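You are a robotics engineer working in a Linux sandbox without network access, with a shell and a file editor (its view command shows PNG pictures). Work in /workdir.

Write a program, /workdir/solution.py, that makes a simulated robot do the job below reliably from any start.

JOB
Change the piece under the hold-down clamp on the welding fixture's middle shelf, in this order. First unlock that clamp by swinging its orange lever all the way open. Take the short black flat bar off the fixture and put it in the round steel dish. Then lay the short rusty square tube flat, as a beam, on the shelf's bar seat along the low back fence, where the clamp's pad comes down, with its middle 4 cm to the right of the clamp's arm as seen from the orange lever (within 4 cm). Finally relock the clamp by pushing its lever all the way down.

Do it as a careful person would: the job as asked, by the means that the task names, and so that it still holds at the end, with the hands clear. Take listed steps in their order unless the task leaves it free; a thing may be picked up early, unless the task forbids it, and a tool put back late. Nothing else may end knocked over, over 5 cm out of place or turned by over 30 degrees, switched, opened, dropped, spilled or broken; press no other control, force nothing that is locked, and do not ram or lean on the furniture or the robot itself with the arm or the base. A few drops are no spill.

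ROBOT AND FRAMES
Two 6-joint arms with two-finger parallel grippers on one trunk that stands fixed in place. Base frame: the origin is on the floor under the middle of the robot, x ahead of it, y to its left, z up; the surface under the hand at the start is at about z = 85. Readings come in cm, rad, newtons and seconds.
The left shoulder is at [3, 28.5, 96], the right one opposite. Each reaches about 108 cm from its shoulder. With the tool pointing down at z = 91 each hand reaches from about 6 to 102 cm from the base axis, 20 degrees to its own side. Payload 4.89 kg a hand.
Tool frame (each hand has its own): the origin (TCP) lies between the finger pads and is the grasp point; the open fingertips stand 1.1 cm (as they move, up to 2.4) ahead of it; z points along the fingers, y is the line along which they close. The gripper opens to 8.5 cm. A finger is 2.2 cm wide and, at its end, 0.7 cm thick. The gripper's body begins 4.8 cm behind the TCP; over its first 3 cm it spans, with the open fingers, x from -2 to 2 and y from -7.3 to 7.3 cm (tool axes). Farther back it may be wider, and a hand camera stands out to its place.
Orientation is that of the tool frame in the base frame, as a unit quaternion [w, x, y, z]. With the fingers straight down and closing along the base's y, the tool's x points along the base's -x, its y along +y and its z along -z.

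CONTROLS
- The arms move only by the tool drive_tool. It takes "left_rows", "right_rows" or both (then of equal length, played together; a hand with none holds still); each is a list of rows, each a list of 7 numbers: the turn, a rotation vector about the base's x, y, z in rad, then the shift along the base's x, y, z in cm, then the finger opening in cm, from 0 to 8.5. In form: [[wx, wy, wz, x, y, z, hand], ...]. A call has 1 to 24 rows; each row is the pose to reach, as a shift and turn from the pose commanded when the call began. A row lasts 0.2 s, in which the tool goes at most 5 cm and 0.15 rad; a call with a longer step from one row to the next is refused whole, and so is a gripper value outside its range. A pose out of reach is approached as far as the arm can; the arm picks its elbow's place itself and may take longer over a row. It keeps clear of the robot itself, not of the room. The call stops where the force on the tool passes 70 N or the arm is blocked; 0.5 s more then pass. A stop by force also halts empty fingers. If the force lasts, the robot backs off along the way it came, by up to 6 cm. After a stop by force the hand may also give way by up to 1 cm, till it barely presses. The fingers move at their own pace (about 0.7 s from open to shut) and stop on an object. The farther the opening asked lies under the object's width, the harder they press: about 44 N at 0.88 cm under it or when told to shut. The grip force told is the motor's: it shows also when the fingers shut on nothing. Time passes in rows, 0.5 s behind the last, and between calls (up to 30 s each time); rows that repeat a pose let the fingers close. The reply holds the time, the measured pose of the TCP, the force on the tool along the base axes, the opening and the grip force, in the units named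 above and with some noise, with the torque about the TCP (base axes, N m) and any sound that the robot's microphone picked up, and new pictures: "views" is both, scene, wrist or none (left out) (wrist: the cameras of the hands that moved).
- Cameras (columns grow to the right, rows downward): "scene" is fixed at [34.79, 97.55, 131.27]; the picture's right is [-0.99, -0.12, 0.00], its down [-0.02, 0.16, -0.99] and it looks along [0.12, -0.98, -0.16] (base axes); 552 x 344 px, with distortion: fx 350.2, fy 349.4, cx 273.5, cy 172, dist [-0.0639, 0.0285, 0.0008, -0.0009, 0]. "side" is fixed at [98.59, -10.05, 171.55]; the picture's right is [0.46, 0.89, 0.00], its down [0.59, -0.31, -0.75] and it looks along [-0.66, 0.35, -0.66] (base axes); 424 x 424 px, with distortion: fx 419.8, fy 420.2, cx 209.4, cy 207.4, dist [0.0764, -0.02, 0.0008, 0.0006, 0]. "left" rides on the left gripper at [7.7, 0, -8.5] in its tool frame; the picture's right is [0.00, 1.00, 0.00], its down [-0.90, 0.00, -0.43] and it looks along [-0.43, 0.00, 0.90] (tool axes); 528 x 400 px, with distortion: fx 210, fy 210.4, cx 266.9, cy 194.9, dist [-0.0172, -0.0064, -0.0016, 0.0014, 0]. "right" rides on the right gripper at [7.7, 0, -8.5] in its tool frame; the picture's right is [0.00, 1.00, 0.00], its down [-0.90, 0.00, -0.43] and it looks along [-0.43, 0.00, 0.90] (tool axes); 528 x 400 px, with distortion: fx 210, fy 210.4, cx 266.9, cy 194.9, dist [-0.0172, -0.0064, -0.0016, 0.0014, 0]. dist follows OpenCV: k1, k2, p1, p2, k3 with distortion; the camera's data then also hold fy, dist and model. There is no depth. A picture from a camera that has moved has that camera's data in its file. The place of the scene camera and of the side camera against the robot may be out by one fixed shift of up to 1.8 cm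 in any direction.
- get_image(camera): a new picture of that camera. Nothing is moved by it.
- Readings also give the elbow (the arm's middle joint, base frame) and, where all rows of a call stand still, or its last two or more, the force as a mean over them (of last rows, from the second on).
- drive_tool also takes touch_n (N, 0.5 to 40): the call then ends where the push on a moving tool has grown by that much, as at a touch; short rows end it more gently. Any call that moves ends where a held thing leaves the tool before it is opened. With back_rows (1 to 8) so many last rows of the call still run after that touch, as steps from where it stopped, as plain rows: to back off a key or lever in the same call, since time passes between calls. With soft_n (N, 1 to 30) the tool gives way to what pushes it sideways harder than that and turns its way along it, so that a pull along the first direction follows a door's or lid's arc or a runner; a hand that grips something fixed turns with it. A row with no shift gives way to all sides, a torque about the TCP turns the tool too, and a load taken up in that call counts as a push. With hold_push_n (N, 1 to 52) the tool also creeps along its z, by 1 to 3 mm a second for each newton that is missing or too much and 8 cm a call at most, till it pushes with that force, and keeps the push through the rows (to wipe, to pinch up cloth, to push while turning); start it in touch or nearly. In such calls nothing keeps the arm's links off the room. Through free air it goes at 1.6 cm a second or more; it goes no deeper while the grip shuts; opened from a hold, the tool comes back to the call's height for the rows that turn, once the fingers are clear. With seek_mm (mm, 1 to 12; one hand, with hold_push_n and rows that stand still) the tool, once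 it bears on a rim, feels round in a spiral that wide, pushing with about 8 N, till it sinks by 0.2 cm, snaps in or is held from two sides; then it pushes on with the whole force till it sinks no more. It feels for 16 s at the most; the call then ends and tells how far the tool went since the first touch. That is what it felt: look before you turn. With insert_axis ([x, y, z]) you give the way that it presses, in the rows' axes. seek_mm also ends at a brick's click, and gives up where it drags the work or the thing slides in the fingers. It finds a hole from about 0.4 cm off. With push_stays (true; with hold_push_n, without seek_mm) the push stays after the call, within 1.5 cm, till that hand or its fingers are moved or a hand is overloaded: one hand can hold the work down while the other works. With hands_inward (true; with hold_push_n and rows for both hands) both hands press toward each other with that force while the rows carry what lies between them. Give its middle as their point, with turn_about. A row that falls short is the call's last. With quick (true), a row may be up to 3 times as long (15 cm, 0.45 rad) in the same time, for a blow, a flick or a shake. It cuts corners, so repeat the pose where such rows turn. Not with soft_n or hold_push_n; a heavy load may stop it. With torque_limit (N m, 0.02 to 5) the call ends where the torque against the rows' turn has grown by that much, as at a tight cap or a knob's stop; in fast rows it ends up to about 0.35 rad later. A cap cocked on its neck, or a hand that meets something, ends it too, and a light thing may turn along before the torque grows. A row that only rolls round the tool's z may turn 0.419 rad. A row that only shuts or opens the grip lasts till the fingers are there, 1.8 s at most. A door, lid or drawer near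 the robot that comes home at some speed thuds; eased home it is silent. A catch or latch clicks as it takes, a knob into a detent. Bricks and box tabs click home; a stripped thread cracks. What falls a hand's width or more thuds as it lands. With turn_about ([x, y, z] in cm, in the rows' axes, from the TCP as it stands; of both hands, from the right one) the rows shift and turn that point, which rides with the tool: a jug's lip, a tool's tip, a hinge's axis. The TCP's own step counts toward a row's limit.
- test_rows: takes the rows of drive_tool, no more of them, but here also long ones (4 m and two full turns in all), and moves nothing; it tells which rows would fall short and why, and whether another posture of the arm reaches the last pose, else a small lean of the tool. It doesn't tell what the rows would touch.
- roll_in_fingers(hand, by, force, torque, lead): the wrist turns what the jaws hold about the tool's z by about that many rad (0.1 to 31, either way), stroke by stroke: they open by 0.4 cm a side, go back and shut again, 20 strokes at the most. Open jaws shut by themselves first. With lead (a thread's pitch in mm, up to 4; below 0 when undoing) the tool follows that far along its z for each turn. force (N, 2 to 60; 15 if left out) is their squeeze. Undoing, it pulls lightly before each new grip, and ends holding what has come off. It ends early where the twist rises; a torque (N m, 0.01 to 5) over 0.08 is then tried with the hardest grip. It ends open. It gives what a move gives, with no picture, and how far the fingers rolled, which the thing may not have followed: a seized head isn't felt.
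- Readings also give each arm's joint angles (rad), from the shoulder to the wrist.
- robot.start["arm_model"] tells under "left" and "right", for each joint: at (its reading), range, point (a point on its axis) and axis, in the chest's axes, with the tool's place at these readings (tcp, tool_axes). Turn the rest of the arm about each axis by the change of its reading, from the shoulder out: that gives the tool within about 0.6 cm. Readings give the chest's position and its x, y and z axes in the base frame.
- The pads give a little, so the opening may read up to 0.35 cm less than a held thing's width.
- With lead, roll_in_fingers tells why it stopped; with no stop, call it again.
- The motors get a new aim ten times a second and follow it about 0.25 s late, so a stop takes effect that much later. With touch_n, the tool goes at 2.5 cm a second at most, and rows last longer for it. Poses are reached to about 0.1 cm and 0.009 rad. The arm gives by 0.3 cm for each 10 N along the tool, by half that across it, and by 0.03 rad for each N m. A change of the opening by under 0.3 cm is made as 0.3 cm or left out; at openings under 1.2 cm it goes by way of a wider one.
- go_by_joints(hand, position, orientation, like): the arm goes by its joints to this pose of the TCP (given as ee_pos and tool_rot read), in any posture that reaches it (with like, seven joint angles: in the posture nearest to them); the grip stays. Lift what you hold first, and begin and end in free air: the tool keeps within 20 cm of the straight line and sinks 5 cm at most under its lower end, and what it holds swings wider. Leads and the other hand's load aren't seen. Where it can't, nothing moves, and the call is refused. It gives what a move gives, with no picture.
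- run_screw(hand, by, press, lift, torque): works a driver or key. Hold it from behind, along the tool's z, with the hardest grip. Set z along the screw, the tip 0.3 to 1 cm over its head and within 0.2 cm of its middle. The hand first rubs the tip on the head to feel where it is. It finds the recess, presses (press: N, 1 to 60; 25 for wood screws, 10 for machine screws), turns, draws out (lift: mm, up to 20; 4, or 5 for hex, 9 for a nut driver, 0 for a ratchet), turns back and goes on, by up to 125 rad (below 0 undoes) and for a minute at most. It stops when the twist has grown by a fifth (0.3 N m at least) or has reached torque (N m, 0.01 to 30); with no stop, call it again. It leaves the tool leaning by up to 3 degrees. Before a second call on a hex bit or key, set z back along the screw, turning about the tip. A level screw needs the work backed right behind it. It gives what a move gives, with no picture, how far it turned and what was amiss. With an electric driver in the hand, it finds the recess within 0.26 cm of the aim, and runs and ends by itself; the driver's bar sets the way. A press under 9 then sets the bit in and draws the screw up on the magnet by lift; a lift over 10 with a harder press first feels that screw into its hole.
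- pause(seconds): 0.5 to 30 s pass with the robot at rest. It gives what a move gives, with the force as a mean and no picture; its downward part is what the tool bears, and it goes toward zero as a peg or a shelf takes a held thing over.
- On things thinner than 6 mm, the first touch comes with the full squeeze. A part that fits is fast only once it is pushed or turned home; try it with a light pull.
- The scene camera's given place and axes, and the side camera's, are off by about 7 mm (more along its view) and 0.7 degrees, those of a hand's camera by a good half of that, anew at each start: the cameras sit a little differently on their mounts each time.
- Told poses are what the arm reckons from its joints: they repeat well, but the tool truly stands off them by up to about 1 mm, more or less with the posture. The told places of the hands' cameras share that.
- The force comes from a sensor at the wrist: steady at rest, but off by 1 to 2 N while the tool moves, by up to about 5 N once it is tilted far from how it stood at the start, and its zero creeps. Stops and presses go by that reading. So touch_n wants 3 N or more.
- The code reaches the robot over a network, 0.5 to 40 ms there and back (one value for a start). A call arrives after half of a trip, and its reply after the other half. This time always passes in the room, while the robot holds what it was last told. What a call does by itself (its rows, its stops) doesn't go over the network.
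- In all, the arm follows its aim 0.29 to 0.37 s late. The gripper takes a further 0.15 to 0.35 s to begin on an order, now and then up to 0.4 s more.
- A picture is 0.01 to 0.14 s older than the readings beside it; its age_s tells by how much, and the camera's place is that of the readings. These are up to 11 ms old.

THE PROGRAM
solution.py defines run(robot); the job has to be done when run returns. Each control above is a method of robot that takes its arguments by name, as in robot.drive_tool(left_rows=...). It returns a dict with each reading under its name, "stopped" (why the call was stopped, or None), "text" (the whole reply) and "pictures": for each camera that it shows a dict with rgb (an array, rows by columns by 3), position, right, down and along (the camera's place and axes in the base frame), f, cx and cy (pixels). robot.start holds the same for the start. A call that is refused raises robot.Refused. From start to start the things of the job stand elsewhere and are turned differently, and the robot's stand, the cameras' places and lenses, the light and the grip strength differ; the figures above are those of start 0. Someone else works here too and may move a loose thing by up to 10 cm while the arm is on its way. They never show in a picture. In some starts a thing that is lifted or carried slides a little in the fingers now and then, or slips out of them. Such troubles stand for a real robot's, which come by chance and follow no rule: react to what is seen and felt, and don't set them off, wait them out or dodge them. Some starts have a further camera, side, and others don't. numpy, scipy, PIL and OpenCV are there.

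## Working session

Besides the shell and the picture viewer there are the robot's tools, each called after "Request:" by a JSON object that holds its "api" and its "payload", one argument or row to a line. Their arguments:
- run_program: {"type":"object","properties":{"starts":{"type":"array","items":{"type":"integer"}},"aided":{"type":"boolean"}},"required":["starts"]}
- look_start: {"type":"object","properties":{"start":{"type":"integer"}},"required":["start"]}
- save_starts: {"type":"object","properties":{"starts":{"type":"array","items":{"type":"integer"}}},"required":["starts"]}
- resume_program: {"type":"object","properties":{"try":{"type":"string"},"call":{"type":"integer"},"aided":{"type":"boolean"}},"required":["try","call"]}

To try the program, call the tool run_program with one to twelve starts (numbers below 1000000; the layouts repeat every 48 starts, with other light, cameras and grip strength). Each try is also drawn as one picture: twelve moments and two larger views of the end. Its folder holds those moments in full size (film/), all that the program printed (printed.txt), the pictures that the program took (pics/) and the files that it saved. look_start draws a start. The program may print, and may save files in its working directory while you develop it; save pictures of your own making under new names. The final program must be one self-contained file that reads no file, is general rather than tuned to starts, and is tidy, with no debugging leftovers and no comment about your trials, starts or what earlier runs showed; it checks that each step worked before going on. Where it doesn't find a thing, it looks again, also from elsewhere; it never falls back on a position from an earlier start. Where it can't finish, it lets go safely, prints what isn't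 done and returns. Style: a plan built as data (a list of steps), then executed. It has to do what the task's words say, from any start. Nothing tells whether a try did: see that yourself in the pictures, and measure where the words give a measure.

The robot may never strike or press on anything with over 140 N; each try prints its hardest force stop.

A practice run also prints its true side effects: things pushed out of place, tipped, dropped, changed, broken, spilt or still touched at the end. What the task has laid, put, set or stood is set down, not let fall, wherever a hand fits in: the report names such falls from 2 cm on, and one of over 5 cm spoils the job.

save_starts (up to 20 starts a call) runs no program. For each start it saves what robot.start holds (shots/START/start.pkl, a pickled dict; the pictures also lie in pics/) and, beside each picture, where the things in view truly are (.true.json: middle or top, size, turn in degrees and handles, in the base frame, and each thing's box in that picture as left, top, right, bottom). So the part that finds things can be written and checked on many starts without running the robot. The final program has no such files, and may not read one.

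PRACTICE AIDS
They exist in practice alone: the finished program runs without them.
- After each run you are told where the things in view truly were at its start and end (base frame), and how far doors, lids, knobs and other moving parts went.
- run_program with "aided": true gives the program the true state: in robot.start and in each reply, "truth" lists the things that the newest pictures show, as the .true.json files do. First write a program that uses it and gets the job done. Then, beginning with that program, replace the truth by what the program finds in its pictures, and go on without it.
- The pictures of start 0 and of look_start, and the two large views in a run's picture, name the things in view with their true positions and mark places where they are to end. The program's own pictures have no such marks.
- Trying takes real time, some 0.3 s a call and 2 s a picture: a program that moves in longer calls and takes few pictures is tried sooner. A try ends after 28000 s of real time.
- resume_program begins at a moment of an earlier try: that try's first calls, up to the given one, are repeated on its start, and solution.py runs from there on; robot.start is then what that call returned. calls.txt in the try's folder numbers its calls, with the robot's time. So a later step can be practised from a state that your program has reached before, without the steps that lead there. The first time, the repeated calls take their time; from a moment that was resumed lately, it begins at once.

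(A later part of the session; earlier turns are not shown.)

```bash
cd /workdir; cat dev/parts/b_arm.py
```

```text
# ------------------------------------------------------------------ the arm

HOME = np.array([33.0, 48.0, 134.0])        # where the left hand waits; the right one opposite
FINGER_HALF_WIDTH = 1.1
STANCE_WEIGHTS = np.array([1, 1, 1, 20, 20, 10])    # the way in cm for a unit step of each part of a stance


def finger_reach(opening):
    """How far the fingertips stand ahead of the TCP; they swing on links 5.7 cm long."""
    return np.sqrt(5.7 ** 2 - (opening / 2 - 0.55) ** 2) - 3.27


def hand_balls(opening, fingers=True):
    """Balls (x, y, z, radius in the tool frame) that cover the hand and its camera."""
    half, tip = opening / 2, finger_reach(opening)
    balls = [(0, 0, -10.5, 3.9), (0, 0, -13.5, 3.9), (0, 0, -6.5, 2.3), (8.3, 0, -9.6, 2.3),
             (5.3, 0, -11, 1.3), (-4.1, 0, -8.8, 1.3), (-4.1, 0, -10.6, 1.3)]
    for side in (-1, 1):
        balls += [(0, side * 2.6, -6.5, 2.0), (0, side * (4.2 + 0.3 * half), -6.3, 1.8)]
        if fingers:
            balls += [(0, side * (half + 1.5), tip - 5.0, 1.6)]
            balls += [(x, side * (half + 0.35), tip - z, 0.35)
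                      for x in (-0.8, 0, 0.8) for z in (0.3, 1.1, 1.9, 2.7, 3.5)]
    return np.array(balls, float)


def piece_balls(piece):
    """Balls that cover a piece."""
    length, width, height = piece.size
    spots = [(x, y, 0) for x in np.linspace(-1, 1, 7) * (length - height) / 2
             for y in {(width - height) / 2, (height - width) / 2}]
    return np.column_stack([apply(piece.pose, spots), np.full(len(spots), 0.65 * height)])


class Linkage:
    """One arm's kinematics, with the elbow up; the right arm is the left one's mirror image.

    A stance is the TCP's x, y and z with the wrist's pitch, bend and roll.  Between two stances
    the TCP goes straight and the wrist stays within its range.
    """

    SPARE_REACH, SPARE_TURN = 0.35, 0.1
    INNER_BALLS = 28        # the balls of the shoulder, the upper arm and the forearm come first

    def __init__(self, start, side):
        model = start["arm_model"][side]
        points, joints = np.array(model["point"]), [0, 1, 3, 4, 5, 6]
        across = np.array(model["axis"][1])

        def planar(first, second):
            return np.linalg.norm(np.cross(points[second] - points[first], across))

        self.sign = np.array([1.0, 1.0 if side == "left" else -1.0, 1.0])
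        self.base = points[0] + start["chest position"]
        self.upper, self.fore = planar(1, 3), planar(3, 4)
        self.offset = abs((points[5] - points[0]) @ across)
        self.link = abs((points[6] - points[5]) @ model["axis"][5])
        self.tool = abs((model["tcp"] - points[5]) @ model["axis"][6])
        self.limits = np.array(model["range"])[joints]
        self.limits[4] = np.radians([14, 166])      # clear of the wrist's singular postures

    def joints(self, poses, spare=1.0):
        """Joint angles for a stack of tool poses; NaN where they leave less than that much to spare."""
        x, z = poses[:, :3, 0] * self.sign, poses[:, :3, 2] * self.sign
        wrist = (poses[:, :3, 3] - self.base) * self.sign - self.tool * z
        with np.errstate(invalid="ignore"):
            out = np.sqrt(wrist[:, 0] ** 2 + wrist[:, 1] ** 2 - self.offset ** 2)
        swing = np.arctan2(wrist[:, 1], wrist[:, 0]) + np.arctan2(self.offset, out)
        cos, sin = np.cos(swing), np.sin(swing)
        pitch = np.arctan2(z[:, 0] * cos + z[:, 1] * sin, -z[:, 2])
        link = np.column_stack([cos * np.cos(pitch), sin * np.cos(pitch), np.sin(pitch)])
        out, up = out - self.link * np.cos(pitch), wrist[:, 2] - self.link * np.sin(pitch)
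        span = np.hypot(out, up)
        elbow = np.arccos(np.clip((span ** 2 - self.upper ** 2 - self.fore ** 2)
                                  / (2 * self.upper * self.fore), -1, 1))
        shoulder = np.arctan2(out, up) - np.arctan2(self.fore * np.sin(elbow),
                                                    self.upper + self.fore * np.cos(elbow))
        angles = np.column_stack([
            -swing, shoulder, elbow, pitch + shoulder + elbow,
            np.arccos(np.clip(z[:, 0] * sin - z[:, 1] * cos, -1, 1)),
            np.arctan2(np.sum(np.cross(link, x) * z, axis=1), -np.sum(link * x, axis=1))])
        left = np.minimum(angles - self.limits[:, 0], self.limits[:, 1] - angles).min(axis=1) / self.SPARE_TURN
        left = np.minimum(left, (self.upper + self.fore - span) / self.SPARE_REACH)
        angles[~(np.minimum(left, (out + self.link * np.cos(pitch)) / 12) > spare)] = np.nan
        return angles

    def stances(self, poses):
        angles = self.joints(poses, -np.inf)
        return np.column_stack([poses[:, :3, 3], angles[:, 3] - angles[:, 1] - angles[:, 2], angles[:, 4:]])

    def poses(self, stances):
        x, y, _ = ((stances[:, :3] - self.base) * self.sign).T
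        aside = (self.offset + self.tool * np.cos(stances[:, 4])) / np.hypot(x, y)
        swing = np.arctan2(y, x) + np.arcsin(np.clip(aside, -1, 1))
        poses = self.posture(np.column_stack([-swing, 0 * x, 0 * x, stances[:, 3:]]))[0]
        poses[:, :3, 3] = stances[:, :3]
        return poses

    def posture(self, angles):
        """For a stack of joint angles: the tool poses, and balls that cover the links."""
        swing, shoulder, elbow, wrist_1, wrist_2, roll = (angles[:, [k]] for k in range(6))
        up = np.array([0.0, 0.0, 1.0])
        out = np.hstack([np.cos(swing), -np.sin(swing), 0 * swing])
        inward = np.cross(out, up)
        pitch = wrist_1 - shoulder - elbow
        link = np.cos(pitch) * out + np.sin(pitch) * up
        z = np.sin(wrist_2) * (np.sin(pitch) * out - np.cos(pitch) * up) + np.cos(wrist_2) * inward
        x = -np.cos(roll) * link + np.sin(roll) * np.cross(z, link)
        knee = self.upper * (np.sin(shoulder) * out + np.cos(shoulder) * up)
        end = knee + self.fore * (np.sin(shoulder + elbow) * out + np.cos(shoulder + elbow) * up)
        cuff = end + self.offset * inward
        wrist = cuff + self.link * link
        rods = [(0 * out, 13.8 * inward, 6.2, 3), (13.8 * inward, knee + 13.8 * inward, 5.3, 8),
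                (knee + 14.7 * inward, knee + 2.7 * inward, 5.7, 3),
                (knee + 0.7 * inward, end + 0.09 * (end - knee) + 0.7 * inward, 4.0, 14),
                (end - 1.3 * inward, cuff, 4.2, 6), (cuff - link, wrist + link, 4.2, 5),
                (wrist - 2 * z, wrist + 8 * z, 4.2, 5)]
        centres = np.stack([a + (b - a) * s for a, b, _, n in rods for s in np.linspace(0, 1, n)], axis=1)
        radii = np.concatenate([np.full(n, radius) for _, _, radius, n in rods])
        poses = np.tile(np.eye(4), (len(angles), 1, 1))
        poses[:, :3, 0], poses[:, :3, 2] = x * self.sign, z * self.sign
        poses[:, :3, 1] = np.cross(poses[:, :3, 2], poses[:, :3, 0])
        poses[:, :3, 3] = self.base + (wrist + self.tool * z) * self.sign
        return poses, self.base + centres * self.sign, radii


class Arm:
    """Drives one arm and keeps its readings."""

    def __init__(self, robot, side):
        self.robot, self.side = robot, side
        self.linkage = Linkage(robot.start, side)
        self.mount = np.eye(4)      # correction of the camera's pose, found by calibration
        self.load = None            # the piece held, with its pose in the tool frame
        self.home = shift(*HOME * self.linkage.sign) @ DOWN
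        self.read(robot.start)
        self.aim, self.opening = self.pose, min(self.width, 8.5)

    def read(self, reply):
        w, x, y, z = reply[self.side + "_tool_rot"]
        self.pose = shift(*reply[self.side + "_ee_pos"])
        self.pose[:3, :3] = Rotation.from_quat([x, y, z, w]).as_matrix()
        self.force = np.array(reply.get(self.side + "_mean force", reply[self.side + "_ft_force"]), float)
        self.width = reply[self.side + "_grip_width"]

    def play(self, poses, **options):
        """One call through the poses; tells why it was stopped, or None."""
        rows = [[*Rotation.from_matrix(pose[:3, :3] @ self.aim[:3, :3].T).as_rotvec().tolist(),
                 *(pose[:3, 3] - self.aim[:3, 3]).tolist(), float(self.opening)] for pose in poses]
        try:
            reply = self.robot.drive_tool(**{self.side + "_rows": rows}, **options)
        except self.robot.Refused as refusal:
            raise Trouble(f"a move was refused: {refusal}") from refusal
        self.read(reply)
        self.aim = self.pose if reply["stopped"] else poses[-1]
        return reply["stopped"]

    @staticmethod
    def effort(curve):
        """Shares of a curve of poses, and the way in cm up to each; a turn counts as way too."""
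        shares = np.linspace(0, 1, 41)
        poses = curve(shares)
        distance, angle = gap(poses[:-1], poses[1:])
        return shares, np.concatenate([[0], np.cumsum(np.maximum(distance, angle / 1.9) + 1e-6)])

    def sweep(self, curve, pace):
        """Through free air along curve(shares), easing in and out, at most pace cm a row."""
        shares, way = self.effort(curve)
        calls = int(way[-1] / pace // 15) + 1
        count = int(np.ceil(1.5 * way[-1] / pace / calls))
        time = np.arange(1, count + 1) / count
        for call in range(calls):
            poses = list(curve(np.interp((call + time * time * (3 - 2 * time)) / calls * way[-1], way, shares)))
            stopped = self.play(poses + poses[-1:])
            if stopped:
                raise Trouble(f"the {self.side} arm was held up: {stopped}")
        if gap(self.pose, self.aim)[0] > 0.25:
            self.play([self.aim] * 4)
        if gap(self.pose, self.aim)[0] > 1.0:
            self.aim = self.pose
            raise Trouble(f"the {self.side} arm fell short of its aim")

    def glide(self, target, pace=2.5):
        start = self.aim
        self.sweep(lambda shares: between(start, target, shares), pace)

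    def feel_along(self, curve, newtons, pace):
        """Along a short curve in one call, unless something is touched; tells whether it was."""
        count = int(np.clip(np.ceil(self.effort(curve)[1][-1] / pace), 2, 22))
        poses = list(curve(np.arange(1, count + 1) / count))
        return bool(self.play(poses + poses[-1:] * 2, touch_n=newtons))

    def feel(self, target, newtons=6.0, pace=0.5):
        start = self.aim
        return self.feel_along(lambda shares: between(start, target, shares), newtons, pace)

    def set_fingers(self, opening):
        widening, self.opening = opening > self.opening, opening
        self.play([self.aim])
        self.play([self.aim] * 3)
        if widening:        # on letting go the robot stays where it stands
            self.aim = self.pose

    def look(self):
        picture = self.robot.get_image(camera=self.side)["pictures"][self.side]
        return View(picture, self)


# ------------------------------------------------------------------ keeping clear

def box_distance(points, boxes):
    """From each point to the nearest of the boxes; negative inside one."""
    boxes = np.asarray(boxes, np.float32).reshape(-1, 3, 2)
    points = points.astype(np.float32)[..., None, :]
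    outside = np.maximum(boxes[..., 0] - points, points - boxes[..., 1])
    distance = np.linalg.norm(np.maximum(outside, 0), axis=-1) + np.minimum(outside.max(axis=-1), 0)
    return distance.min(axis=-1)


def ball_distance(points, balls):
    """From each point to the nearest of the balls."""
    return (cdist(points.reshape(-1, 3), balls[:, :3]) - balls[:, 3]).min(axis=1).reshape(points.shape[:-1])


def grow_trees(ends, advance, lowest, rounds):
    """A way between two stances, from trees grown out of both until they meet; or None."""
    random = np.random.default_rng(0)
    trees = [[[end]] for end in ends]       # each tree is a list of the ways from its root

    def grow(tree, aim):
        way = tree[np.linalg.norm((np.array([way[-1] for way in tree]) - aim) * STANCE_WEIGHTS, axis=1).argmin()]
        end = advance(way[-1], aim)
        if not np.allclose(end, way[-1]):
            way = way + [end]
            tree.append(way)
        return way

    for count in range(rounds):
        side = count % 2
        aim = ends[0] + random.uniform(size=2).repeat(3) * (ends[1] - ends[0])
        aim += random.normal(size=6) * min(5 + count / 10, 14) / STANCE_WEIGHTS
        aim[0] = max(aim[0], lowest)
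        first = grow(trees[side], aim if count else ends[1])
        second = grow(trees[1 - side], first[-1])
        if np.allclose(first[-1], second[-1]):
            return (first + second[-2::-1])[::-1 if side else 1]
    return None


def shorten(way, advance):
    """Leaves out the corners of a way that can be spared, and draws the others in."""
    for share in (0.5, 0.5, 0.25):
        index = 1
        while index < len(way) - 1:
            before, corner, after = way[index - 1:index + 2]
            drawn_in = corner + share * ((before + after) / 2 - corner)
            if np.allclose(advance(before, after), after):
                del way[index]
                continue
            if np.allclose(advance(before, drawn_in), drawn_in) and np.allclose(advance(drawn_in, after), after):
                way[index] = drawn_in
            index += 1
    return way


class Room:
    """What stands around the arms, and ways between it.  One arm works while the other is home."""

    MARGIN = 3.0

    def __init__(self, arms):
        self.arms = arms
        self.clamp = None           # the clamp's frame
        self.lever = LEVER_SHUT     # the lever's angle; None while it is not known
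        self.dish = None            # the pose of the dish's foot
        self.pieces = {}            # the pieces that lie somewhere, by name

    def local(self, pose):
        return relative(self.clamp, pose)

    def boxes(self):
        return (FIXTURE_BOXES + (SHUT_CLAMP_BOXES if self.lever != LEVER_OPEN else [])
                + (OPEN_CLAMP_BOXES if self.lever != LEVER_SHUT else []))

    def fixture_distance(self, points, boxes=None):
        return box_distance(apply(np.linalg.inv(self.clamp), points), boxes or self.boxes())

    def loose_balls(self, skip=None):
        balls = [piece_balls(piece) for piece in self.pieces.values() if piece.name != skip]
        if self.dish is not None:
            ring = np.linspace(0, 2 * np.pi, 40, endpoint=False)
            for radius, height in ((DISH_FLOOR + 0.6, 1.2), (DISH_FLOOR + 0.8, 2.4), (DISH_RIM, DISH_HEIGHT - 0.4)):
                spots = np.column_stack([np.cos(ring), np.sin(ring), 0 * ring]) * radius + [0, 0, height]
                balls.append(np.column_stack([apply(self.dish, spots), np.full(len(ring), 0.5)]))
        return np.vstack(balls + [np.empty((0, 4))])

    def waiting_balls(self, arm):
        """Balls round the other arm as it stands at home."""
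        other = self.arms[arm is self.arms[0]]
        _, centres, radii = other.linkage.posture(other.linkage.joints(other.home[None]))
        hand = hand_balls(8.5)
        return np.column_stack([np.vstack([centres[0], apply(other.home, hand[:, :3])]),
                                np.concatenate([radii, hand[:, 3]]) + 2])

    def clearance(self, arm, angles, opening=None, load=None, fingers=True, skip=None, boxes=None):
        """For each set of joint angles the least free space round the arm; -100 if out of reach."""
        result, valid = np.full(len(angles), -100.0), ~np.isnan(angles).any(axis=1)
        if not valid.any():
            return result
        poses, links, link_radii = arm.linkage.posture(angles[valid])
        carried = hand_balls(max(arm.width, arm.opening) if opening is None else opening, fingers)
        if load is not None:
            carried = np.vstack([carried, piece_balls(load)])
        hand, inner = apply(poses, carried[:, :3]), Linkage.INNER_BALLS
        own = np.linalg.norm(hand[:, :, None] - links[:, None, :inner], axis=-1) - link_radii[:inner]
        points, radii = np.hstack([links, hand])[:, 3:], np.concatenate([link_radii, carried[:, 3]])[3:]
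        free = np.minimum(box_distance(points, MAST_BOXES),
                          ball_distance(points, np.vstack([self.loose_balls(skip), self.waiting_balls(arm)])))
        if self.clamp is not None:
            free = np.minimum(free, self.fixture_distance(points, boxes))
        result[valid] = np.minimum((free - radii).min(axis=1), (own.min(axis=2) - carried[:, 3]).min(axis=1) + 1.0)
        return result

    def free_at(self, arm, poses, **hand):
        return self.clearance(arm, arm.linkage.joints(np.asarray(poses)), **hand)

    def free_along(self, arm, poses, **hand):
        """The least clearance on straight ways through the tool poses."""
        way = [poses[0][None]] + [between(a, b, np.linspace(0, 1, int(gap(a, b)[0] / 2.0) + 2)[1:])
                                  for a, b in zip(poses, poses[1:])]
        angles = arm.linkage.joints(np.concatenate(way))
        if np.isnan(angles).any() or np.abs(np.diff(angles, axis=0)).max(initial=0) > 1.0:
            return -100.0
        return self.clearance(arm, angles, **hand).min()

    def route(self, arm, target):
        """The stances of a free way from where the arm is to the target, or None.

        A piece is carried no nearer to the table's edge than it is at either end of its way.
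        """
        linkage, poses = arm.linkage, np.array([arm.aim, target])
        ends = linkage.stances(poses)
        at_ends = self.clearance(arm, linkage.joints(poses, -np.inf), load=arm.load)

        def advance(first, last):
            """The last free stance on the straight way between two."""
            way = np.linspace(first, last, int(np.linalg.norm((last - first) * STANCE_WEIGHTS) / 2.5) + 2)[1:]
            away = np.linalg.norm((way[:, None] - ends) * STANCE_WEIGHTS, axis=-1)
            needed = np.minimum(margin, (at_ends - 0.3 + 0.1 * np.maximum(away - 3, 0)).min(axis=1))
            angles = linkage.joints(linkage.poses(way), spare=0.3)
            for begin in range(0, len(way), 10):
                free = self.clearance(arm, angles[begin:begin + 10], load=arm.load) > needed[begin:begin + 10]
                if not free.all():
                    return np.vstack([first, way])[begin + free.argmin()]
            return last

        if not at_ends[1] > 0:
            return None
        for margin, back, rounds in ((self.MARGIN, 0, 200), (self.MARGIN / 2, 0, 200), (self.MARGIN / 2, 15, 600)):
            way = grow_trees(ends, advance, ends[:, 0].min() - back if arm.load else 0, rounds)
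            if way is not None:
                return shorten(way, advance)
        return None

    def travel(self, arm, target):
        """Moves the hand through free air to the target, once the other arm is home."""
        other = self.arms[arm is self.arms[0]]
        arm.aim = arm.pose
        way = self.route(arm, target)
        if way is None:
            raise NoWay(f"there is no free way for the {arm.side} arm")
        if target is not arm.home and gap(other.pose, other.home)[0] > 2:
            self.travel(other, other.home)
        for a, b in zip(way, way[1:]):
            arm.sweep(lambda shares: arm.linkage.poses(a + shares[:, None] * (b - a)), 3.0 if arm.load else 4.0)
```

```bash
cd /workdir; cat dev/parts/c_view.py dev/parts/e_eyes.py dev/parts/z_log.py dev/parts/z_oracle.py dev/build.py dev/data.py dev/cam.py
```

```text
# ------------------------------------------------------------------ pictures

class View:
    """One picture, with its camera's pose and, for a hand's camera, the hand that took it."""

    def __init__(self, picture, arm=None):
        self.rgb = np.asarray(picture["rgb"])
        self.told = shift(*picture["position"])
        axes = np.array([picture["right"], picture["down"], picture["along"]], float).T
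        self.told[:3, :3] = Rotation.from_matrix(axes).as_matrix()
        self.focus = np.array([picture["f"], picture.get("fy", picture["f"])], float)
        self.centre = np.array([picture["cx"], picture["cy"]], float)
        self.dist = np.array(picture.get("dist", np.zeros(5)), float)
        self.arm = arm
        if arm is not None:
            self.tool, self.opening, self.load = arm.pose, arm.width, arm.load

    @property
    def pose(self):
        return self.told if self.arm is None else self.told @ self.arm.mount


# ------------------------------------------------------------------ looking

CAMERA = np.array([7.7, 0.0, -8.5])             # the hand's camera in the tool frame
SIGHT = np.array([-0.26, 0.0, 0.966])           # its line of sight that passes clear of the fingers

# What to look at (in the clamp's frame), from how far, and the hand's tilt and roll for it.
TABLE_SIGHTS = [((-17, 2, TABLE_TOP), 42, 15, -45), ((-17, -14, TABLE_TOP), 42, 0, 0),
                ((-17, -32, TABLE_TOP), 42, 15, 45)]
SHELF_SIGHTS = [((4, -2, SHELF_TOP), 27, 30, 0), ((4, -2, SHELF_TOP), 27, 30, 90)]
PLATE_SIGHTS = [((5, -13, TABLE_TOP), 36, 45, 0), ((5, 12, TABLE_TOP), 36, 45, 0)]
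SEARCHES = [TABLE_SIGHTS, SHELF_SIGHTS, PLATE_SIGHTS]


class Eyes:
    """Takes the cameras to where they can see, and keeps the room up to date."""

    def __init__(self, robot, room):
        self.robot, self.room = robot, room
        self.left, self.right = room.arms
        self.measured = False       # whether the fixture's place is known exactly

    def view(self, spot, distance, tilt=0, roll=0, lean=0, extent=3.0):
        """A picture of a spot in the clamp's frame, from as near to the wished-for side as can be."""
        room = self.room
        point = apply(room.clamp, [spot])[0]
        choices = np.array(list(itertools.product(
            (-15, 0, 15, 30, 45, 60), range(-135, 181, 45), (-40, -20, 0, 20, 40), (1.0, 1.25))))
        poses = np.tile(np.eye(4), (len(choices), 1, 1))
        poses[:, :3, :3] = (room.clamp[:3, :3] @ Rotation.from_euler(
            "YXZ", choices[:, [0, 2, 1]] * [-1, 1, 1], degrees=True).as_matrix() @ DOWN[:3, :3])
        cameras = point - distance * choices[:, 3:] * (poses[:, :3, :3] @ SIGHT)
        poses[:, :3, 3] = cameras - poses[:, :3, :3] @ CAMERA
        costs = np.abs(choices - [tilt, roll, lean, 1.0]) @ [1.0, 0.4, 1.0, 80.0]
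        shares = np.linspace(0.3, 1, 15)[:, None]
        sight = room.fixture_distance(point + shares * (cameras[:, None] - point))
        costs += 40 * np.maximum(extent * (1 - shares[:, 0]) + 0.5 - sight, 0).max(axis=1)
        ranked = []
        for arm, extra in ((self.left, 0), (self.right, 40)):
            free = room.free_at(arm, poses, opening=8.5, load=arm.load)
            ranked += [(costs[index] + extra, index, arm) for index in np.flatnonzero(free > room.MARGIN)]
        for _, index, arm in sorted(ranked, key=lambda entry: entry[0])[:4]:
            arm.opening = 8.5 if arm.load is None else arm.opening
            with suppress(NoWay):
                room.travel(arm, poses[index])
                return arm.look()
        raise NoWay("no camera can be taken to where it should look")

    def find_fixture(self):
        """Places the clamp roughly, calibrates the hands' cameras on the table, then measures the clamp."""
        room = self.room
        views = [arm.look() for arm in room.arms]
        fixed = [View(self.robot.get_image(camera=name)["pictures"][name])
                 for name in self.robot.start["pictures"] if name not in ("left", "right")]
        room.clamp = spot_clamp(views + fixed)
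        for tilt, y in ((25, 20), (25, 0), (10, 35), (45, 15)):
            if room.clamp is None:
                room.travel(self.left, shift(34, y, 142) @ turn("y", -tilt) @ DOWN)
                views.append(self.left.look())
                room.clamp = spot_clamp(views + fixed)
        if room.clamp is None:
            raise Trouble("the middle clamp's orange lever is nowhere to be seen")
        table = self.views(TABLE_SIGHTS)
        calibrate(views + table)
        shelf = self.views(SHELF_SIGHTS)
        room.clamp = fit_clamp(shelf, room.clamp)
        if room.clamp is None:
            raise Trouble("the shelf could not be measured")
        room.lever = fit_lever(shelf, room.clamp)
        room.dish = find_dish(table, room)
        self.note(TUBE, find_piece(table, TUBE, room))
        self.note(BAR, find_piece(shelf, BAR, room))
        self.measured = True

    def views(self, sights):
        """Pictures from as many of the sights as can be reached."""
        views = []
        for sight in sights:
            with suppress(NoWay):
                views.append(self.view(*sight))
        return views

    def note(self, piece, seen):
        if seen is None:
            self.room.pieces.pop(piece.name, None)
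        else:
            self.room.pieces[piece.name] = seen
        return seen

    def close_view(self, pose, roll=0):
        spot = self.room.local(pose)[:3, 3]
        if spot[2] > SHELF_TOP - 3:
            return self.view(spot + (0, -1, 0), 24, tilt=15, roll=90 - roll)
        return self.view(spot, 27, roll=roll, extent=6.0)

    def locate(self, piece):
        """Looks at a piece where it was last seen, and searches for it if it is not there."""
        room = self.room
        known = room.pieces.get(piece.name)
        if known is not None:
            seen = find_piece([self.close_view(known.pose)], piece, room, known)
            if seen is not None and gap(seen.pose, known.pose)[0] < 5:
                return self.note(piece, seen)
        self.note(piece, None)
        for search in SEARCHES:
            seen = find_piece(self.views(search), piece, room)
            if seen is not None:
                self.note(piece, seen)
                views = [self.close_view(seen.pose, roll) for roll in (0, 45)]
                if self.note(piece, find_piece(views, piece, room, seen)):
                    return room.pieces[piece.name]
        raise Trouble(f"the {piece.name} is nowhere to be seen")

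    def locate_dish(self):
        room = self.room
        if room.dish is not None:
            room.dish = find_dish([self.close_view(room.dish)], room)
        if room.dish is None:
            room.dish = find_dish(self.views(TABLE_SIGHTS), room)
        if room.dish is None:
            raise Trouble("the dish is nowhere to be seen")

    def lever_angle(self):
        room = self.room
        for roll, lean in ((90, 20), (45, 0), (-45, -20)):
            room.lever = fit_lever([self.view((-5, 0, 1), 26, tilt=30, roll=roll, lean=lean)], room.clamp)
            if room.lever is not None:
                return room.lever
        raise Trouble("the lever's angle could not be seen")


# ================= DEV LOGGING
import pickle as _pk, time as _tm
np.set_printoptions(precision=2, suppress=True, linewidth=200)
import builtins as _bi
def _log(*a):
    with open("log.txt", "a") as f: _bi.print(*a, file=f)
def print(*a):
    _log(*a)
    if not str(a[0]).startswith("Done"): _bi.print(*a)
_T = {}; _VIEWS = []; _ROOM = []; _N = [0]
_NAMES = {"flat bar": "flat bar", "square tube": "rusty tube end"}
class _Spy:
    def __init__(s, robot): s._r = robot; s.last = {}
    def __getattr__(s, k):
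        v = getattr(s._r, k)
        if k not in ("drive_tool", "get_image", "pause"): return v
        def f(**kw):
            r = v(**kw); _N[0] += 1; s.reply = r
            if k == "get_image":
                s.last = {t["name"]: t for t in r.get("truth", [])}; _T.update(s.last)
            else:
                side = "left" if "left_rows" in kw else "right"; s.clock = r["clock"]
                snd = [l for l in r["text"].splitlines() if "sound" in l.lower() or "heard" in l.lower()]
                if r["stopped"] or snd: _log(f"      [{_N[0]}] stop:", (r["stopped"] or "").split(";")[0].replace("the force on the tool changed by as much as was asked", "touch"), snd, "F", r[side + "_ft_force"], "at", _loc(shift(*r[side + "_ee_pos"])))
            return r
        return f
def _loc(p): return _ROOM[0].local(p)[:3, 3] if _ROOM[0].clamp is not None else p[:3, 3]
def _wrap(cls, name, after):
    old = getattr(cls, name)
    def new(self, *a, **k):
        r = old(self, *a, **k); after(self, r, *a, **k); return r
    setattr(cls, name, new)
def _st(a): return f"[{_N[0]}] {a.side} at {_loc(a.pose)} err {a.pose[:3,3]-a.aim[:3,3]} F {a.force} w {a.width}"
_wrap(Arm, "feel_along", lambda a, r, *x, **k: _log("    feel", r, _st(a)))
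_wrap(Arm, "set_fingers", lambda a, r, o: _log("    fingers", round(o, 2), _st(a), "ff", a.robot.reply[a.side + "_finger_force"]))
_wrap(Room, "travel", lambda s, r, a, t: _log("    travel", _st(a), "z", a.pose[:3, 2], "clk", a.robot.clock))
def _look(a, v):
    v.truth = dict(a.robot.last); v.call = _N[0]
    _VIEWS.append(dict(call=_N[0], side=a.side, pic={k: x for k, x in a.robot.reply["pictures"][a.side].items()}, tool=v.tool, opening=v.opening,
                       load=None if v.load is None else tuple(v.load), truth=v.truth, known=dict(_T), lever=_ROOM[0].lever))
    _pk.dump(_VIEWS[-1], open(f"view_{_N[0]:03d}.pkl", "wb"))
    _log(f"    look [{_N[0]}]")
_wrap(Arm, "look", _look)
def _mv(s, r, piece, *a, **k):
    if r: _log("   PLAN", piece.name, r.arm.side, "grip", r.hold.grip[:3, 3], "z", r.hold.grip[:3, 2], "spot", _loc(r.spot))
_wrap(Planner, "best_relay", _mv)
def _pu(s, r, piece, d):
    _log("    PUSH", piece.name, _loc(piece.pose), round(d, 2), r and (r.arm.side, "z", r.way[0][:3, 2], "x", r.way[0][:3, 0]))
_wrap(Planner, "best_push", _pu)
def _ro(s, r, a, t):
    if r is not None and len(r) > 2: _log("    route", np.round(np.array(r)[:, :3] - (s.clamp[:3, 3] if s.clamp is not None else 0)).astype(int).tolist())
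_wrap(Room, "route", _ro)
for _n in ("lift",):
    def _mk(n, old):
        def new(self, piece, move):
            _log("   ", n.upper(), piece.name, _loc(piece.pose), move.arm.side, "grip", move.hold.grip[:3, 3], "z", move.hold.grip[:3, 2], "spot", _loc(move.spot))
            return old(self, piece, move)
        return new
    setattr(Cell, _n, _mk(_n, getattr(Cell, _n)))
_wrap(Cell, "__init__", lambda s, r, robot: _ROOM.append(s.room))
_run = run
def run(robot):
    spy = _Spy(robot); t = _tm.process_time()
    _run(spy)
    print("clock", spy.clock, "calls", _N[0], "cpu", round(_tm.process_time() - t, 1))


# ================= DEV ORACLE
def _seen(views, name):
    for v in views[::-1]:
        if name in getattr(v, "truth", {}): return v.truth[name]
def spot_clamp(views): return shift(*_T["middle clamp lever"]["pivot"]) if "middle clamp lever" in _T else None
def calibrate(views): pass
def fit_clamp(views, rough): return rough
def fit_lever(views, clamp):
    t = _seen(views, "middle clamp lever"); _log("    lever", t and t["now"])
    if t is None: return None
    return LEVER_OPEN if t["now"] > 56 else LEVER_SHUT if t["now"] < 2 else t["now"]
def find_dish(views, room):
    t = _seen(views, "steel parts dish")
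    return t and shift(*t["centre"][:2], TABLE_Z)
def find_piece(views, piece, room, guess=None):
    t = _seen(views, _NAMES[piece.name]); _log("    true", piece.name, t and (_loc(shift(*t["centre"])), t["yaw"], t["tilt"]))
    if t is None: return None
    pose = shift(*t["centre"]) @ turn("z", t["yaw"])
    if piece.name == BAR.name and 70 < t["tilt"] < 110: pose = pose @ turn("x", 90)
    if guess is not None:
        pose = min((pose @ turn("z", e) @ turn("x", r) for e in (0, 180) for r in ((0, 180) if piece.name == BAR.name else (0, 90, 180, 270))), key=lambda p: gap(p, guess.pose)[1])
    low = corners(piece._replace(pose=pose))[:, 2].min()
    for z in (85.0, 112.3):
        if abs(low - z) < 0.08: pose = resting(piece, pose, z)
    return piece._replace(pose=pose)
def fit_held(view, load):
    t = _seen([view], _NAMES[load.name])
    if t is None: _log("    held: not seen"); return load
    c = relative(view.tool, shift(*t["centre"]))[:3, 3]
    _log("    held", c, "nominal", load.pose[:3, 3], "yaw", t["yaw"], "tilt", t["tilt"], t["foot_top_z"])
    pose = load.pose.copy(); pose[[0, 2], 3] = c[[0, 2]]
    return load._replace(pose=pose)
import sys
mode=sys.argv[1]
P=['a_head','b_arm','c_view']+(['c_vision'] if mode!='oracle' else [])+['d_moves','e_eyes','f_job']
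if mode!='final': P+=['z_log']
if mode=='oracle': P+=['z_oracle']
if mode=='check': P+=['z_check']
P+=sys.argv[2:]
s=''.join(open(f'/workdir/dev/parts/{p}.py').read() for p in P)
compile(s,'solution.py','exec'); open('/workdir/solution.py','w').write(s); print(len(s.splitlines()),'lines')
import pickle,glob,sys,os,re,numpy as np,cv2
sys.path.insert(0,'/workdir/dev')
from mont import mont
np.set_printoptions(precision=2,suppress=True,linewidth=200)
def load_code(G,vision=True):
    for p in ['a_head','b_arm','c_view']+(['c_vision'] if vision else [])+['d_moves']:
        f=f'/workdir/dev/parts/{p}.py'; exec(compile(open(f).read(),f,'exec'),G)
def runs(pat='0'):
    return [d for d in sorted(glob.glob(f'/workdir/runs/{pat}*')) if glob.glob(d+'/view_*.pkl')]
def raw(d): return [pickle.load(open(f,'rb')) for f in sorted(glob.glob(d+'/view_*.pkl'))]
import numpy as np, cv2, json
class Cam:
    def __init__(s,d,rgb=None):
        s.pos=np.array(d['position'],float); s.A=np.array([d['right'],d['down'],d['along']],float)
        s.f=d['f']; s.fy=d.get('fy',d['f']); s.cx=d['cx']; s.cy=d['cy']; s.dist=np.array(d.get('dist',[0]*5),float)
        s.rgb=rgb if rgb is not None else d['rgb']
    def proj(s,P):
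        q=(np.asarray(P,float)-s.pos)@s.A.T; z=np.maximum(q[...,2],1e-3); x=q[...,0]/z; y=q[...,1]/z
        k1,k2,p1,p2,k3=s.dist; r2=np.minimum(x*x+y*y,4); g=1+r2*(k1+r2*(k2+r2*k3))
        return np.stack([s.f*(x*g+2*p1*x*y+p2*(r2+2*x*x))+s.cx,s.fy*(y*g+p1*(r2+2*y*y)+2*p2*x*y)+s.cy],-1)
    def ray(s,uv):
        uv=np.asarray(uv,float); K=np.array([[s.f,0,s.cx],[0,s.fy,s.cy],[0,0,1]])
        n=cv2.undistortPoints(uv.reshape(-1,1,2),K,s.dist).reshape(uv.shape)
        d=np.concatenate([n,np.ones(n.shape[:-1]+(1,))],-1)@s.A
        return d/np.linalg.norm(d,axis=-1,keepdims=True)
    def plane(s,uv,val,ax=2):
        d=s.ray(uv); return s.pos+d*((val-s.pos[ax])/d[...,ax])[...,None]
def load(png):
    return Cam(json.load(open(png[:-4]+'.json')),cv2.imread(png)[...,::-1].copy())
def ortho(c,o,u,v,ur,vr,ppc=30,grid=True,gain=1.0):
    us=np.arange(ur[0],ur[1],1/ppc); vs=np.arange(vr[0],vr[1],1/ppc)
    P=np.array(o,float)+us[None,:,None]*np.array(u,float)+vs[:,None,None]*np.array(v,float)
    uv=c.proj(P).astype(np.float32); im=cv2.remap(c.rgb,uv[...,0],uv[...,1],cv2.INTER_CUBIC)[...,::-1]
    im=(255*(im/255.)**(1/gain)).astype(np.uint8).copy()
    if grid:
        for a in range(int(np.ceil(ur[0])),int(ur[1])+1):
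            for b in range(int(np.ceil(vr[0])),int(vr[1])+1):
                cv2.circle(im,(int(round((a-ur[0])*ppc)),int(round((b-vr[0])*ppc))),1 if (a%5 or b%5) else 3,(0,255,0),-1)
        for a in range(int(np.ceil(ur[0])),int(ur[1])+1,2): cv2.putText(im,str(a),(int((a-ur[0])*ppc)-6,30),0,0.4,(0,255,255))
        for b in range(int(np.ceil(vr[0])),int(vr[1])+1,2): cv2.putText(im,str(b),(0,int((b-vr[0])*ppc)+4),0,0.4,(0,255,255))
    return im
```

```bash
cd /workdir; cat dev/parts/d_moves.py
```

```text
# ------------------------------------------------------------------ choosing how to move a piece

Hold = namedtuple("Hold", "cost grip width")        # grip: the tool's pose in the piece's frame
Move = namedtuple("Move", "cost arm hold spot")     # spot: the piece's pose at the end
Push = namedtuple("Push", "arm way")                # way: above, behind the piece, pushed, backed off, above

BODY_SPACE = 0.7                        # least space left round all of the arm but the fingers
TAKING_GAP, LEAVING_GAP = 2.2, 1.0      # how much wider than a piece the fingers open round it
PUSH_RUN_UP = 2.0


def make_hold(piece, end, roll, along, lean):
    """A grip along cm from the middle, leaning in over that end, the tips short of the far face."""
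    width, depth = piece.size[1:] if roll % 180 == 0 else piece.size[:0:-1]
    angle, short = np.radians(lean), 1.3 if depth > 3 else 0.2
    rise = finger_reach(width) * np.cos(angle) + FINGER_HALF_WIDTH * abs(np.sin(angle)) + short - depth / 2
    grip = turn("z", end) @ turn("x", roll) @ shift(-along, 0, rise) @ turn("y", -lean) @ DOWN
    return Hold(0.6 * abs(along) + abs(lean) * (0.3 if depth < 2 else 0.08), grip, width)


def holds(piece):
    """The grips that will carry a piece, the firmest first."""
    return sorted((make_hold(piece, *choice) for choice in itertools.product(
        (0, 180), (0, 90, 180, 270), (0, 1.5, 2.5, 3, 3.5, 4, 4.5, 5, -3, -4.5), (0, 10, 23, 27, -10, -20, -35))),
        key=lambda hold: hold.cost)


def ways_to_lie(piece, place, yaws, lean=50):
    """Spots (cost, pose) for a piece on a place; a bar may be left leaning on a long edge, to tip flat."""
    width, height = piece.size[1:]
    poses = [(0.0, shift(z=height / 2))]
    if width > height:
        poses += [(1.0, shift(y=-side * width / 2) @ turn("x", side * lean) @ shift(0, side * width / 2, height / 2))
                  for side in (-1, 1)]
    return [(cost, place @ turn("z", yaw) @ pose @ turn("x", roll))
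            for cost, pose in poses for yaw in yaws for roll in range(0, 360, 180 if width > height else 90)]


class Planner:
    """Finds an arm, a grip and a place for the next move of a piece."""

    def __init__(self, room):
        self.room = room
        self.random = np.random.default_rng(0)
        self.doubt = 0.0        # grows with each failure, so that the same move is not tried for ever

    def whim(self, count=None):
        return self.random.uniform(0, self.doubt, count)

    def on_shelf(self, pose):
        return self.room.local(pose)[2, 3] > SHELF_TOP - 3

    @staticmethod
    def hold_of(load):
        """The grip in which a piece is held."""
        return Hold(0.0, np.linalg.inv(load.pose), np.abs(load.pose[1, :3]) @ load.size)

    def way_in(self, tool, loaded):
        """Tool poses from free air to the pose in which a piece is taken or left."""
        if not self.on_shelf(tool):
            near = shift(z=2.7) @ tool if loaded else tool @ shift(z=-2.7)
            return [shift(z=6.3) @ near, near, tool]
        if tool[2, 2] > -0.5:
            steps = [(-6.5, -4.5, 2.5, 0), (-0.7, -1, 2, 0)] if loaded else [(-5.5, -3, 0, 0)]
        else:
            steps = [(-3.5, -6, 2.2, 10), (-0.7, -1, 2, 2)] if loaded else [(-0.5, -0.5, 6, 7), (0, 0, 1.5, 0)]
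        local = self.room.local(tool)
        return [self.room.clamp @ shift(*local[:3, 3] + (x, y, z)) @ turn("y", -tilt) @ shift(*-local[:3, 3]) @ local
                for x, y, z, tilt in steps] + [tool]

    def room_for(self, arm, piece, tools, openings):
        """For tool poses at a piece: the free space round arm and wrist, or -100 if they will not do."""
        free = self.room.free_at(arm, tools, opening=max(openings), fingers=False, skip=piece.name)
        free[free < BODY_SPACE] = -100
        for opening in openings:
            left = np.flatnonzero(free > 0)
            free[left[self.room.free_at(arm, tools[left], opening=opening, skip=piece.name) < 0.03]] = -100
        return free

    def can_enter(self, arm, piece, hold, tool, opening):
        """Whether the hand can come and go there, both empty and with the piece."""
        load = piece._replace(pose=np.linalg.inv(hold.grip))
        for loaded, width, carried in ((False, opening, None), (True, hold.width, load)):
            way = self.way_in(tool, loaded)
            if (self.room.free_along(arm, way, opening=width, skip=piece.name) < 0
                    or self.room.free_along(arm, way, opening=width, skip=piece.name, fingers=False) < BODY_SPACE
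                    or self.room.free_at(arm, way[:1], opening=width, load=carried, skip=piece.name)[0] < BODY_SPACE):
                return False
        return True

    def best_spot(self, arm, piece, hold, spots, start):
        """The cheapest of the spots (cost, pose) to leave a piece on that is held so, or None."""
        costs, poses = np.array([cost for cost, _ in spots]), np.array([pose for _, pose in spots])
        tools = poses @ hold.grip
        free = self.room_for(arm, piece, tools, (hold.width, hold.width + LEAVING_GAP))
        way = np.linalg.norm((arm.linkage.stances(tools) - arm.linkage.stances(start[None])) * STANCE_WEIGHTS, axis=1)
        costs = costs + 0.02 * way + 0.5 * np.maximum(4 - free, 0) + self.whim(len(costs))
        for index in sorted(np.flatnonzero(free > 0), key=costs.__getitem__)[:6]:
            if self.can_enter(arm, piece, hold, tools[index], hold.width + LEAVING_GAP):
                return Move(costs[index], arm, hold, poses[index])
        return None

    def best_move(self, piece, spots):
        """The cheapest way to carry a piece to one of the spots, or None."""
        best, choices = None, holds(piece)
        tools = np.array([piece.pose @ hold.grip for hold in choices])
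        for arm, extra in zip(self.room.arms, (0.0, 3.0)):
            for width in {hold.width for hold in choices}:
                fitting = np.flatnonzero([hold.width == width for hold in choices] & (tools[:, 2, 2] < 0.1))
                free = self.room_for(arm, piece, tools[fitting], (width, width + TAKING_GAP))
                for index, space in zip(fitting[free > 0], free[free > 0]):
                    hold = choices[index]
                    cost = extra + hold.cost + 0.5 * max(4 - space, 0) + self.whim()
                    if best is not None and cost >= best.cost:
                        continue
                    move = self.best_spot(arm, piece, hold, spots, tools[index])
                    if (move is not None and (best is None or cost + move.cost < best.cost)
                            and self.can_enter(arm, piece, hold, tools[index], width + TAKING_GAP)):
                        best = move._replace(cost=cost + move.cost)
        return best

    def best_push(self, piece, distance):
        """A way for the shut fingers to push a piece by its end, that far to the left; or None."""
        onward = piece.pose[:3, 0] * np.sign(piece.pose[1, 0] * distance)
        end = piece.pose[:3, 3] - onward * piece.size[0] / 2
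        low = corners(piece)[:, 2].min()
        frame = (shift(*end[:2], low + 0.75 * (end[2] - low))
                 @ turn("z", np.degrees(np.arctan2(onward[1], onward[0]))))
        tips = list(itertools.product((-FINGER_HALF_WIDTH, FINGER_HALF_WIDTH), (-0.7, 0.7), [finger_reach(0)]))
        costs, ways = [], []
        for yaw, dip, roll in itertools.product(range(-80, 81, 10), range(0, 76, 15), (0, 90, 180, 270)):
            tool = turn("z", yaw) @ turn("y", 90 + dip) @ turn("z", roll)
            points = apply(tool, tips)
            lead = np.average(points, axis=0, weights=np.exp(points[:, 0] / 0.15))
            tool = shift(-points[:, 0].max(), -lead[1], -points[:, 2].min()) @ tool
            ways.append([frame @ shift(x) @ tool @ shift(z=-back) for x, back in (
                (-PUSH_RUN_UP, 6), (-PUSH_RUN_UP, 0), (abs(distance), 0), (abs(distance) - 1.2, 0), (abs(distance) - 1.2, 6))])
            costs.append(0.01 * abs(yaw) + 0.5 * (lead[2] - points[:, 2].min()))
        ways, ranked = np.array(ways), []
        for arm, extra in zip(self.room.arms, (0.0, 10.0)):
            free = np.min([self.room_for(arm, piece, ways[:, step], [0.0]) for step in range(5)], axis=0)
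            ranked += [(extra + costs[index] - min(free[index], 3) + self.whim(), index, arm)
                       for index in np.flatnonzero(free > 0)]
        for _, index, arm in sorted(ranked, key=lambda entry: entry[0]):
            if self.room.free_along(arm, list(ways[index]), opening=0.0, skip=piece.name) > 0.1:
                return Push(arm, ways[index])
        return None

    def best_relay(self, piece, goal_spots):
        """A move to a place on the table from which the piece can go on to its goal, or None."""
        spots = self.table_spots(piece)
        for _ in range(10):
            move = self.best_move(piece, spots) if spots else None
            if move is None:
                return None
            flat = shift(*move.spot[:3, 3]) @ turn("z", heading(move.spot))
            if self.best_move(piece._replace(pose=resting(piece, flat, TABLE_Z)), goal_spots):
                return move
            spots = [(cost, pose) for cost, pose in spots
                     if gap(pose, move.spot)[0] > 2 or abs(pose[:3, 0] @ move.spot[:3, 0]) < 0.9]
        return None

    def dish_spots(self, piece):
        return ways_to_lie(piece, self.room.dish @ shift(z=DISH_SEAT_Z), range(0, 360, 15), lean=58)

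    def seat(self, piece, offset=TUBE_OFFSET):
        """The piece's pose on the seat, that far along the fence from the clamp's arm."""
        width, height = piece.size[1:]
        return self.room.clamp @ shift(FENCE_FACE - 0.12 - width / 2, offset, SHELF_TOP + height / 2) @ turn("z", 90)

    def seat_spots(self, piece):
        """On the seat; or, for a hand that cannot get over it, short of it, to be pushed on."""
        places = [(0.0, self.seat(piece)), (6.0, self.seat(piece, TUBE_OFFSET - 2.2))]
        return [(cost, pose) for cost, place in places
                for _, pose in ways_to_lie(piece, place @ shift(z=-piece.size[2] / 2), (0, 180))]

    def table_spots(self, piece):
        """Free places on the table."""
        others, spots = self.room.loose_balls(skip=piece.name), []
        for x, y in itertools.product((-19, -14), range(-36, 25, 6)):
            place = self.room.clamp @ shift(x, y, TABLE_TOP)
            space = ball_distance(place[None, :3, 3], others)[0] if len(others) else 20.0
            if space > 10:
                spots.append((0.3 * max(13 - space, 0) + 0.03 * abs(y + 12) + 0.1 * abs(x + 19), place))
        return [(cost + more, pose) for cost, place in sorted(spots, key=lambda spot: spot[0])[:8]
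                for more, pose in ways_to_lie(piece, place, range(0, 360, 45))]
```

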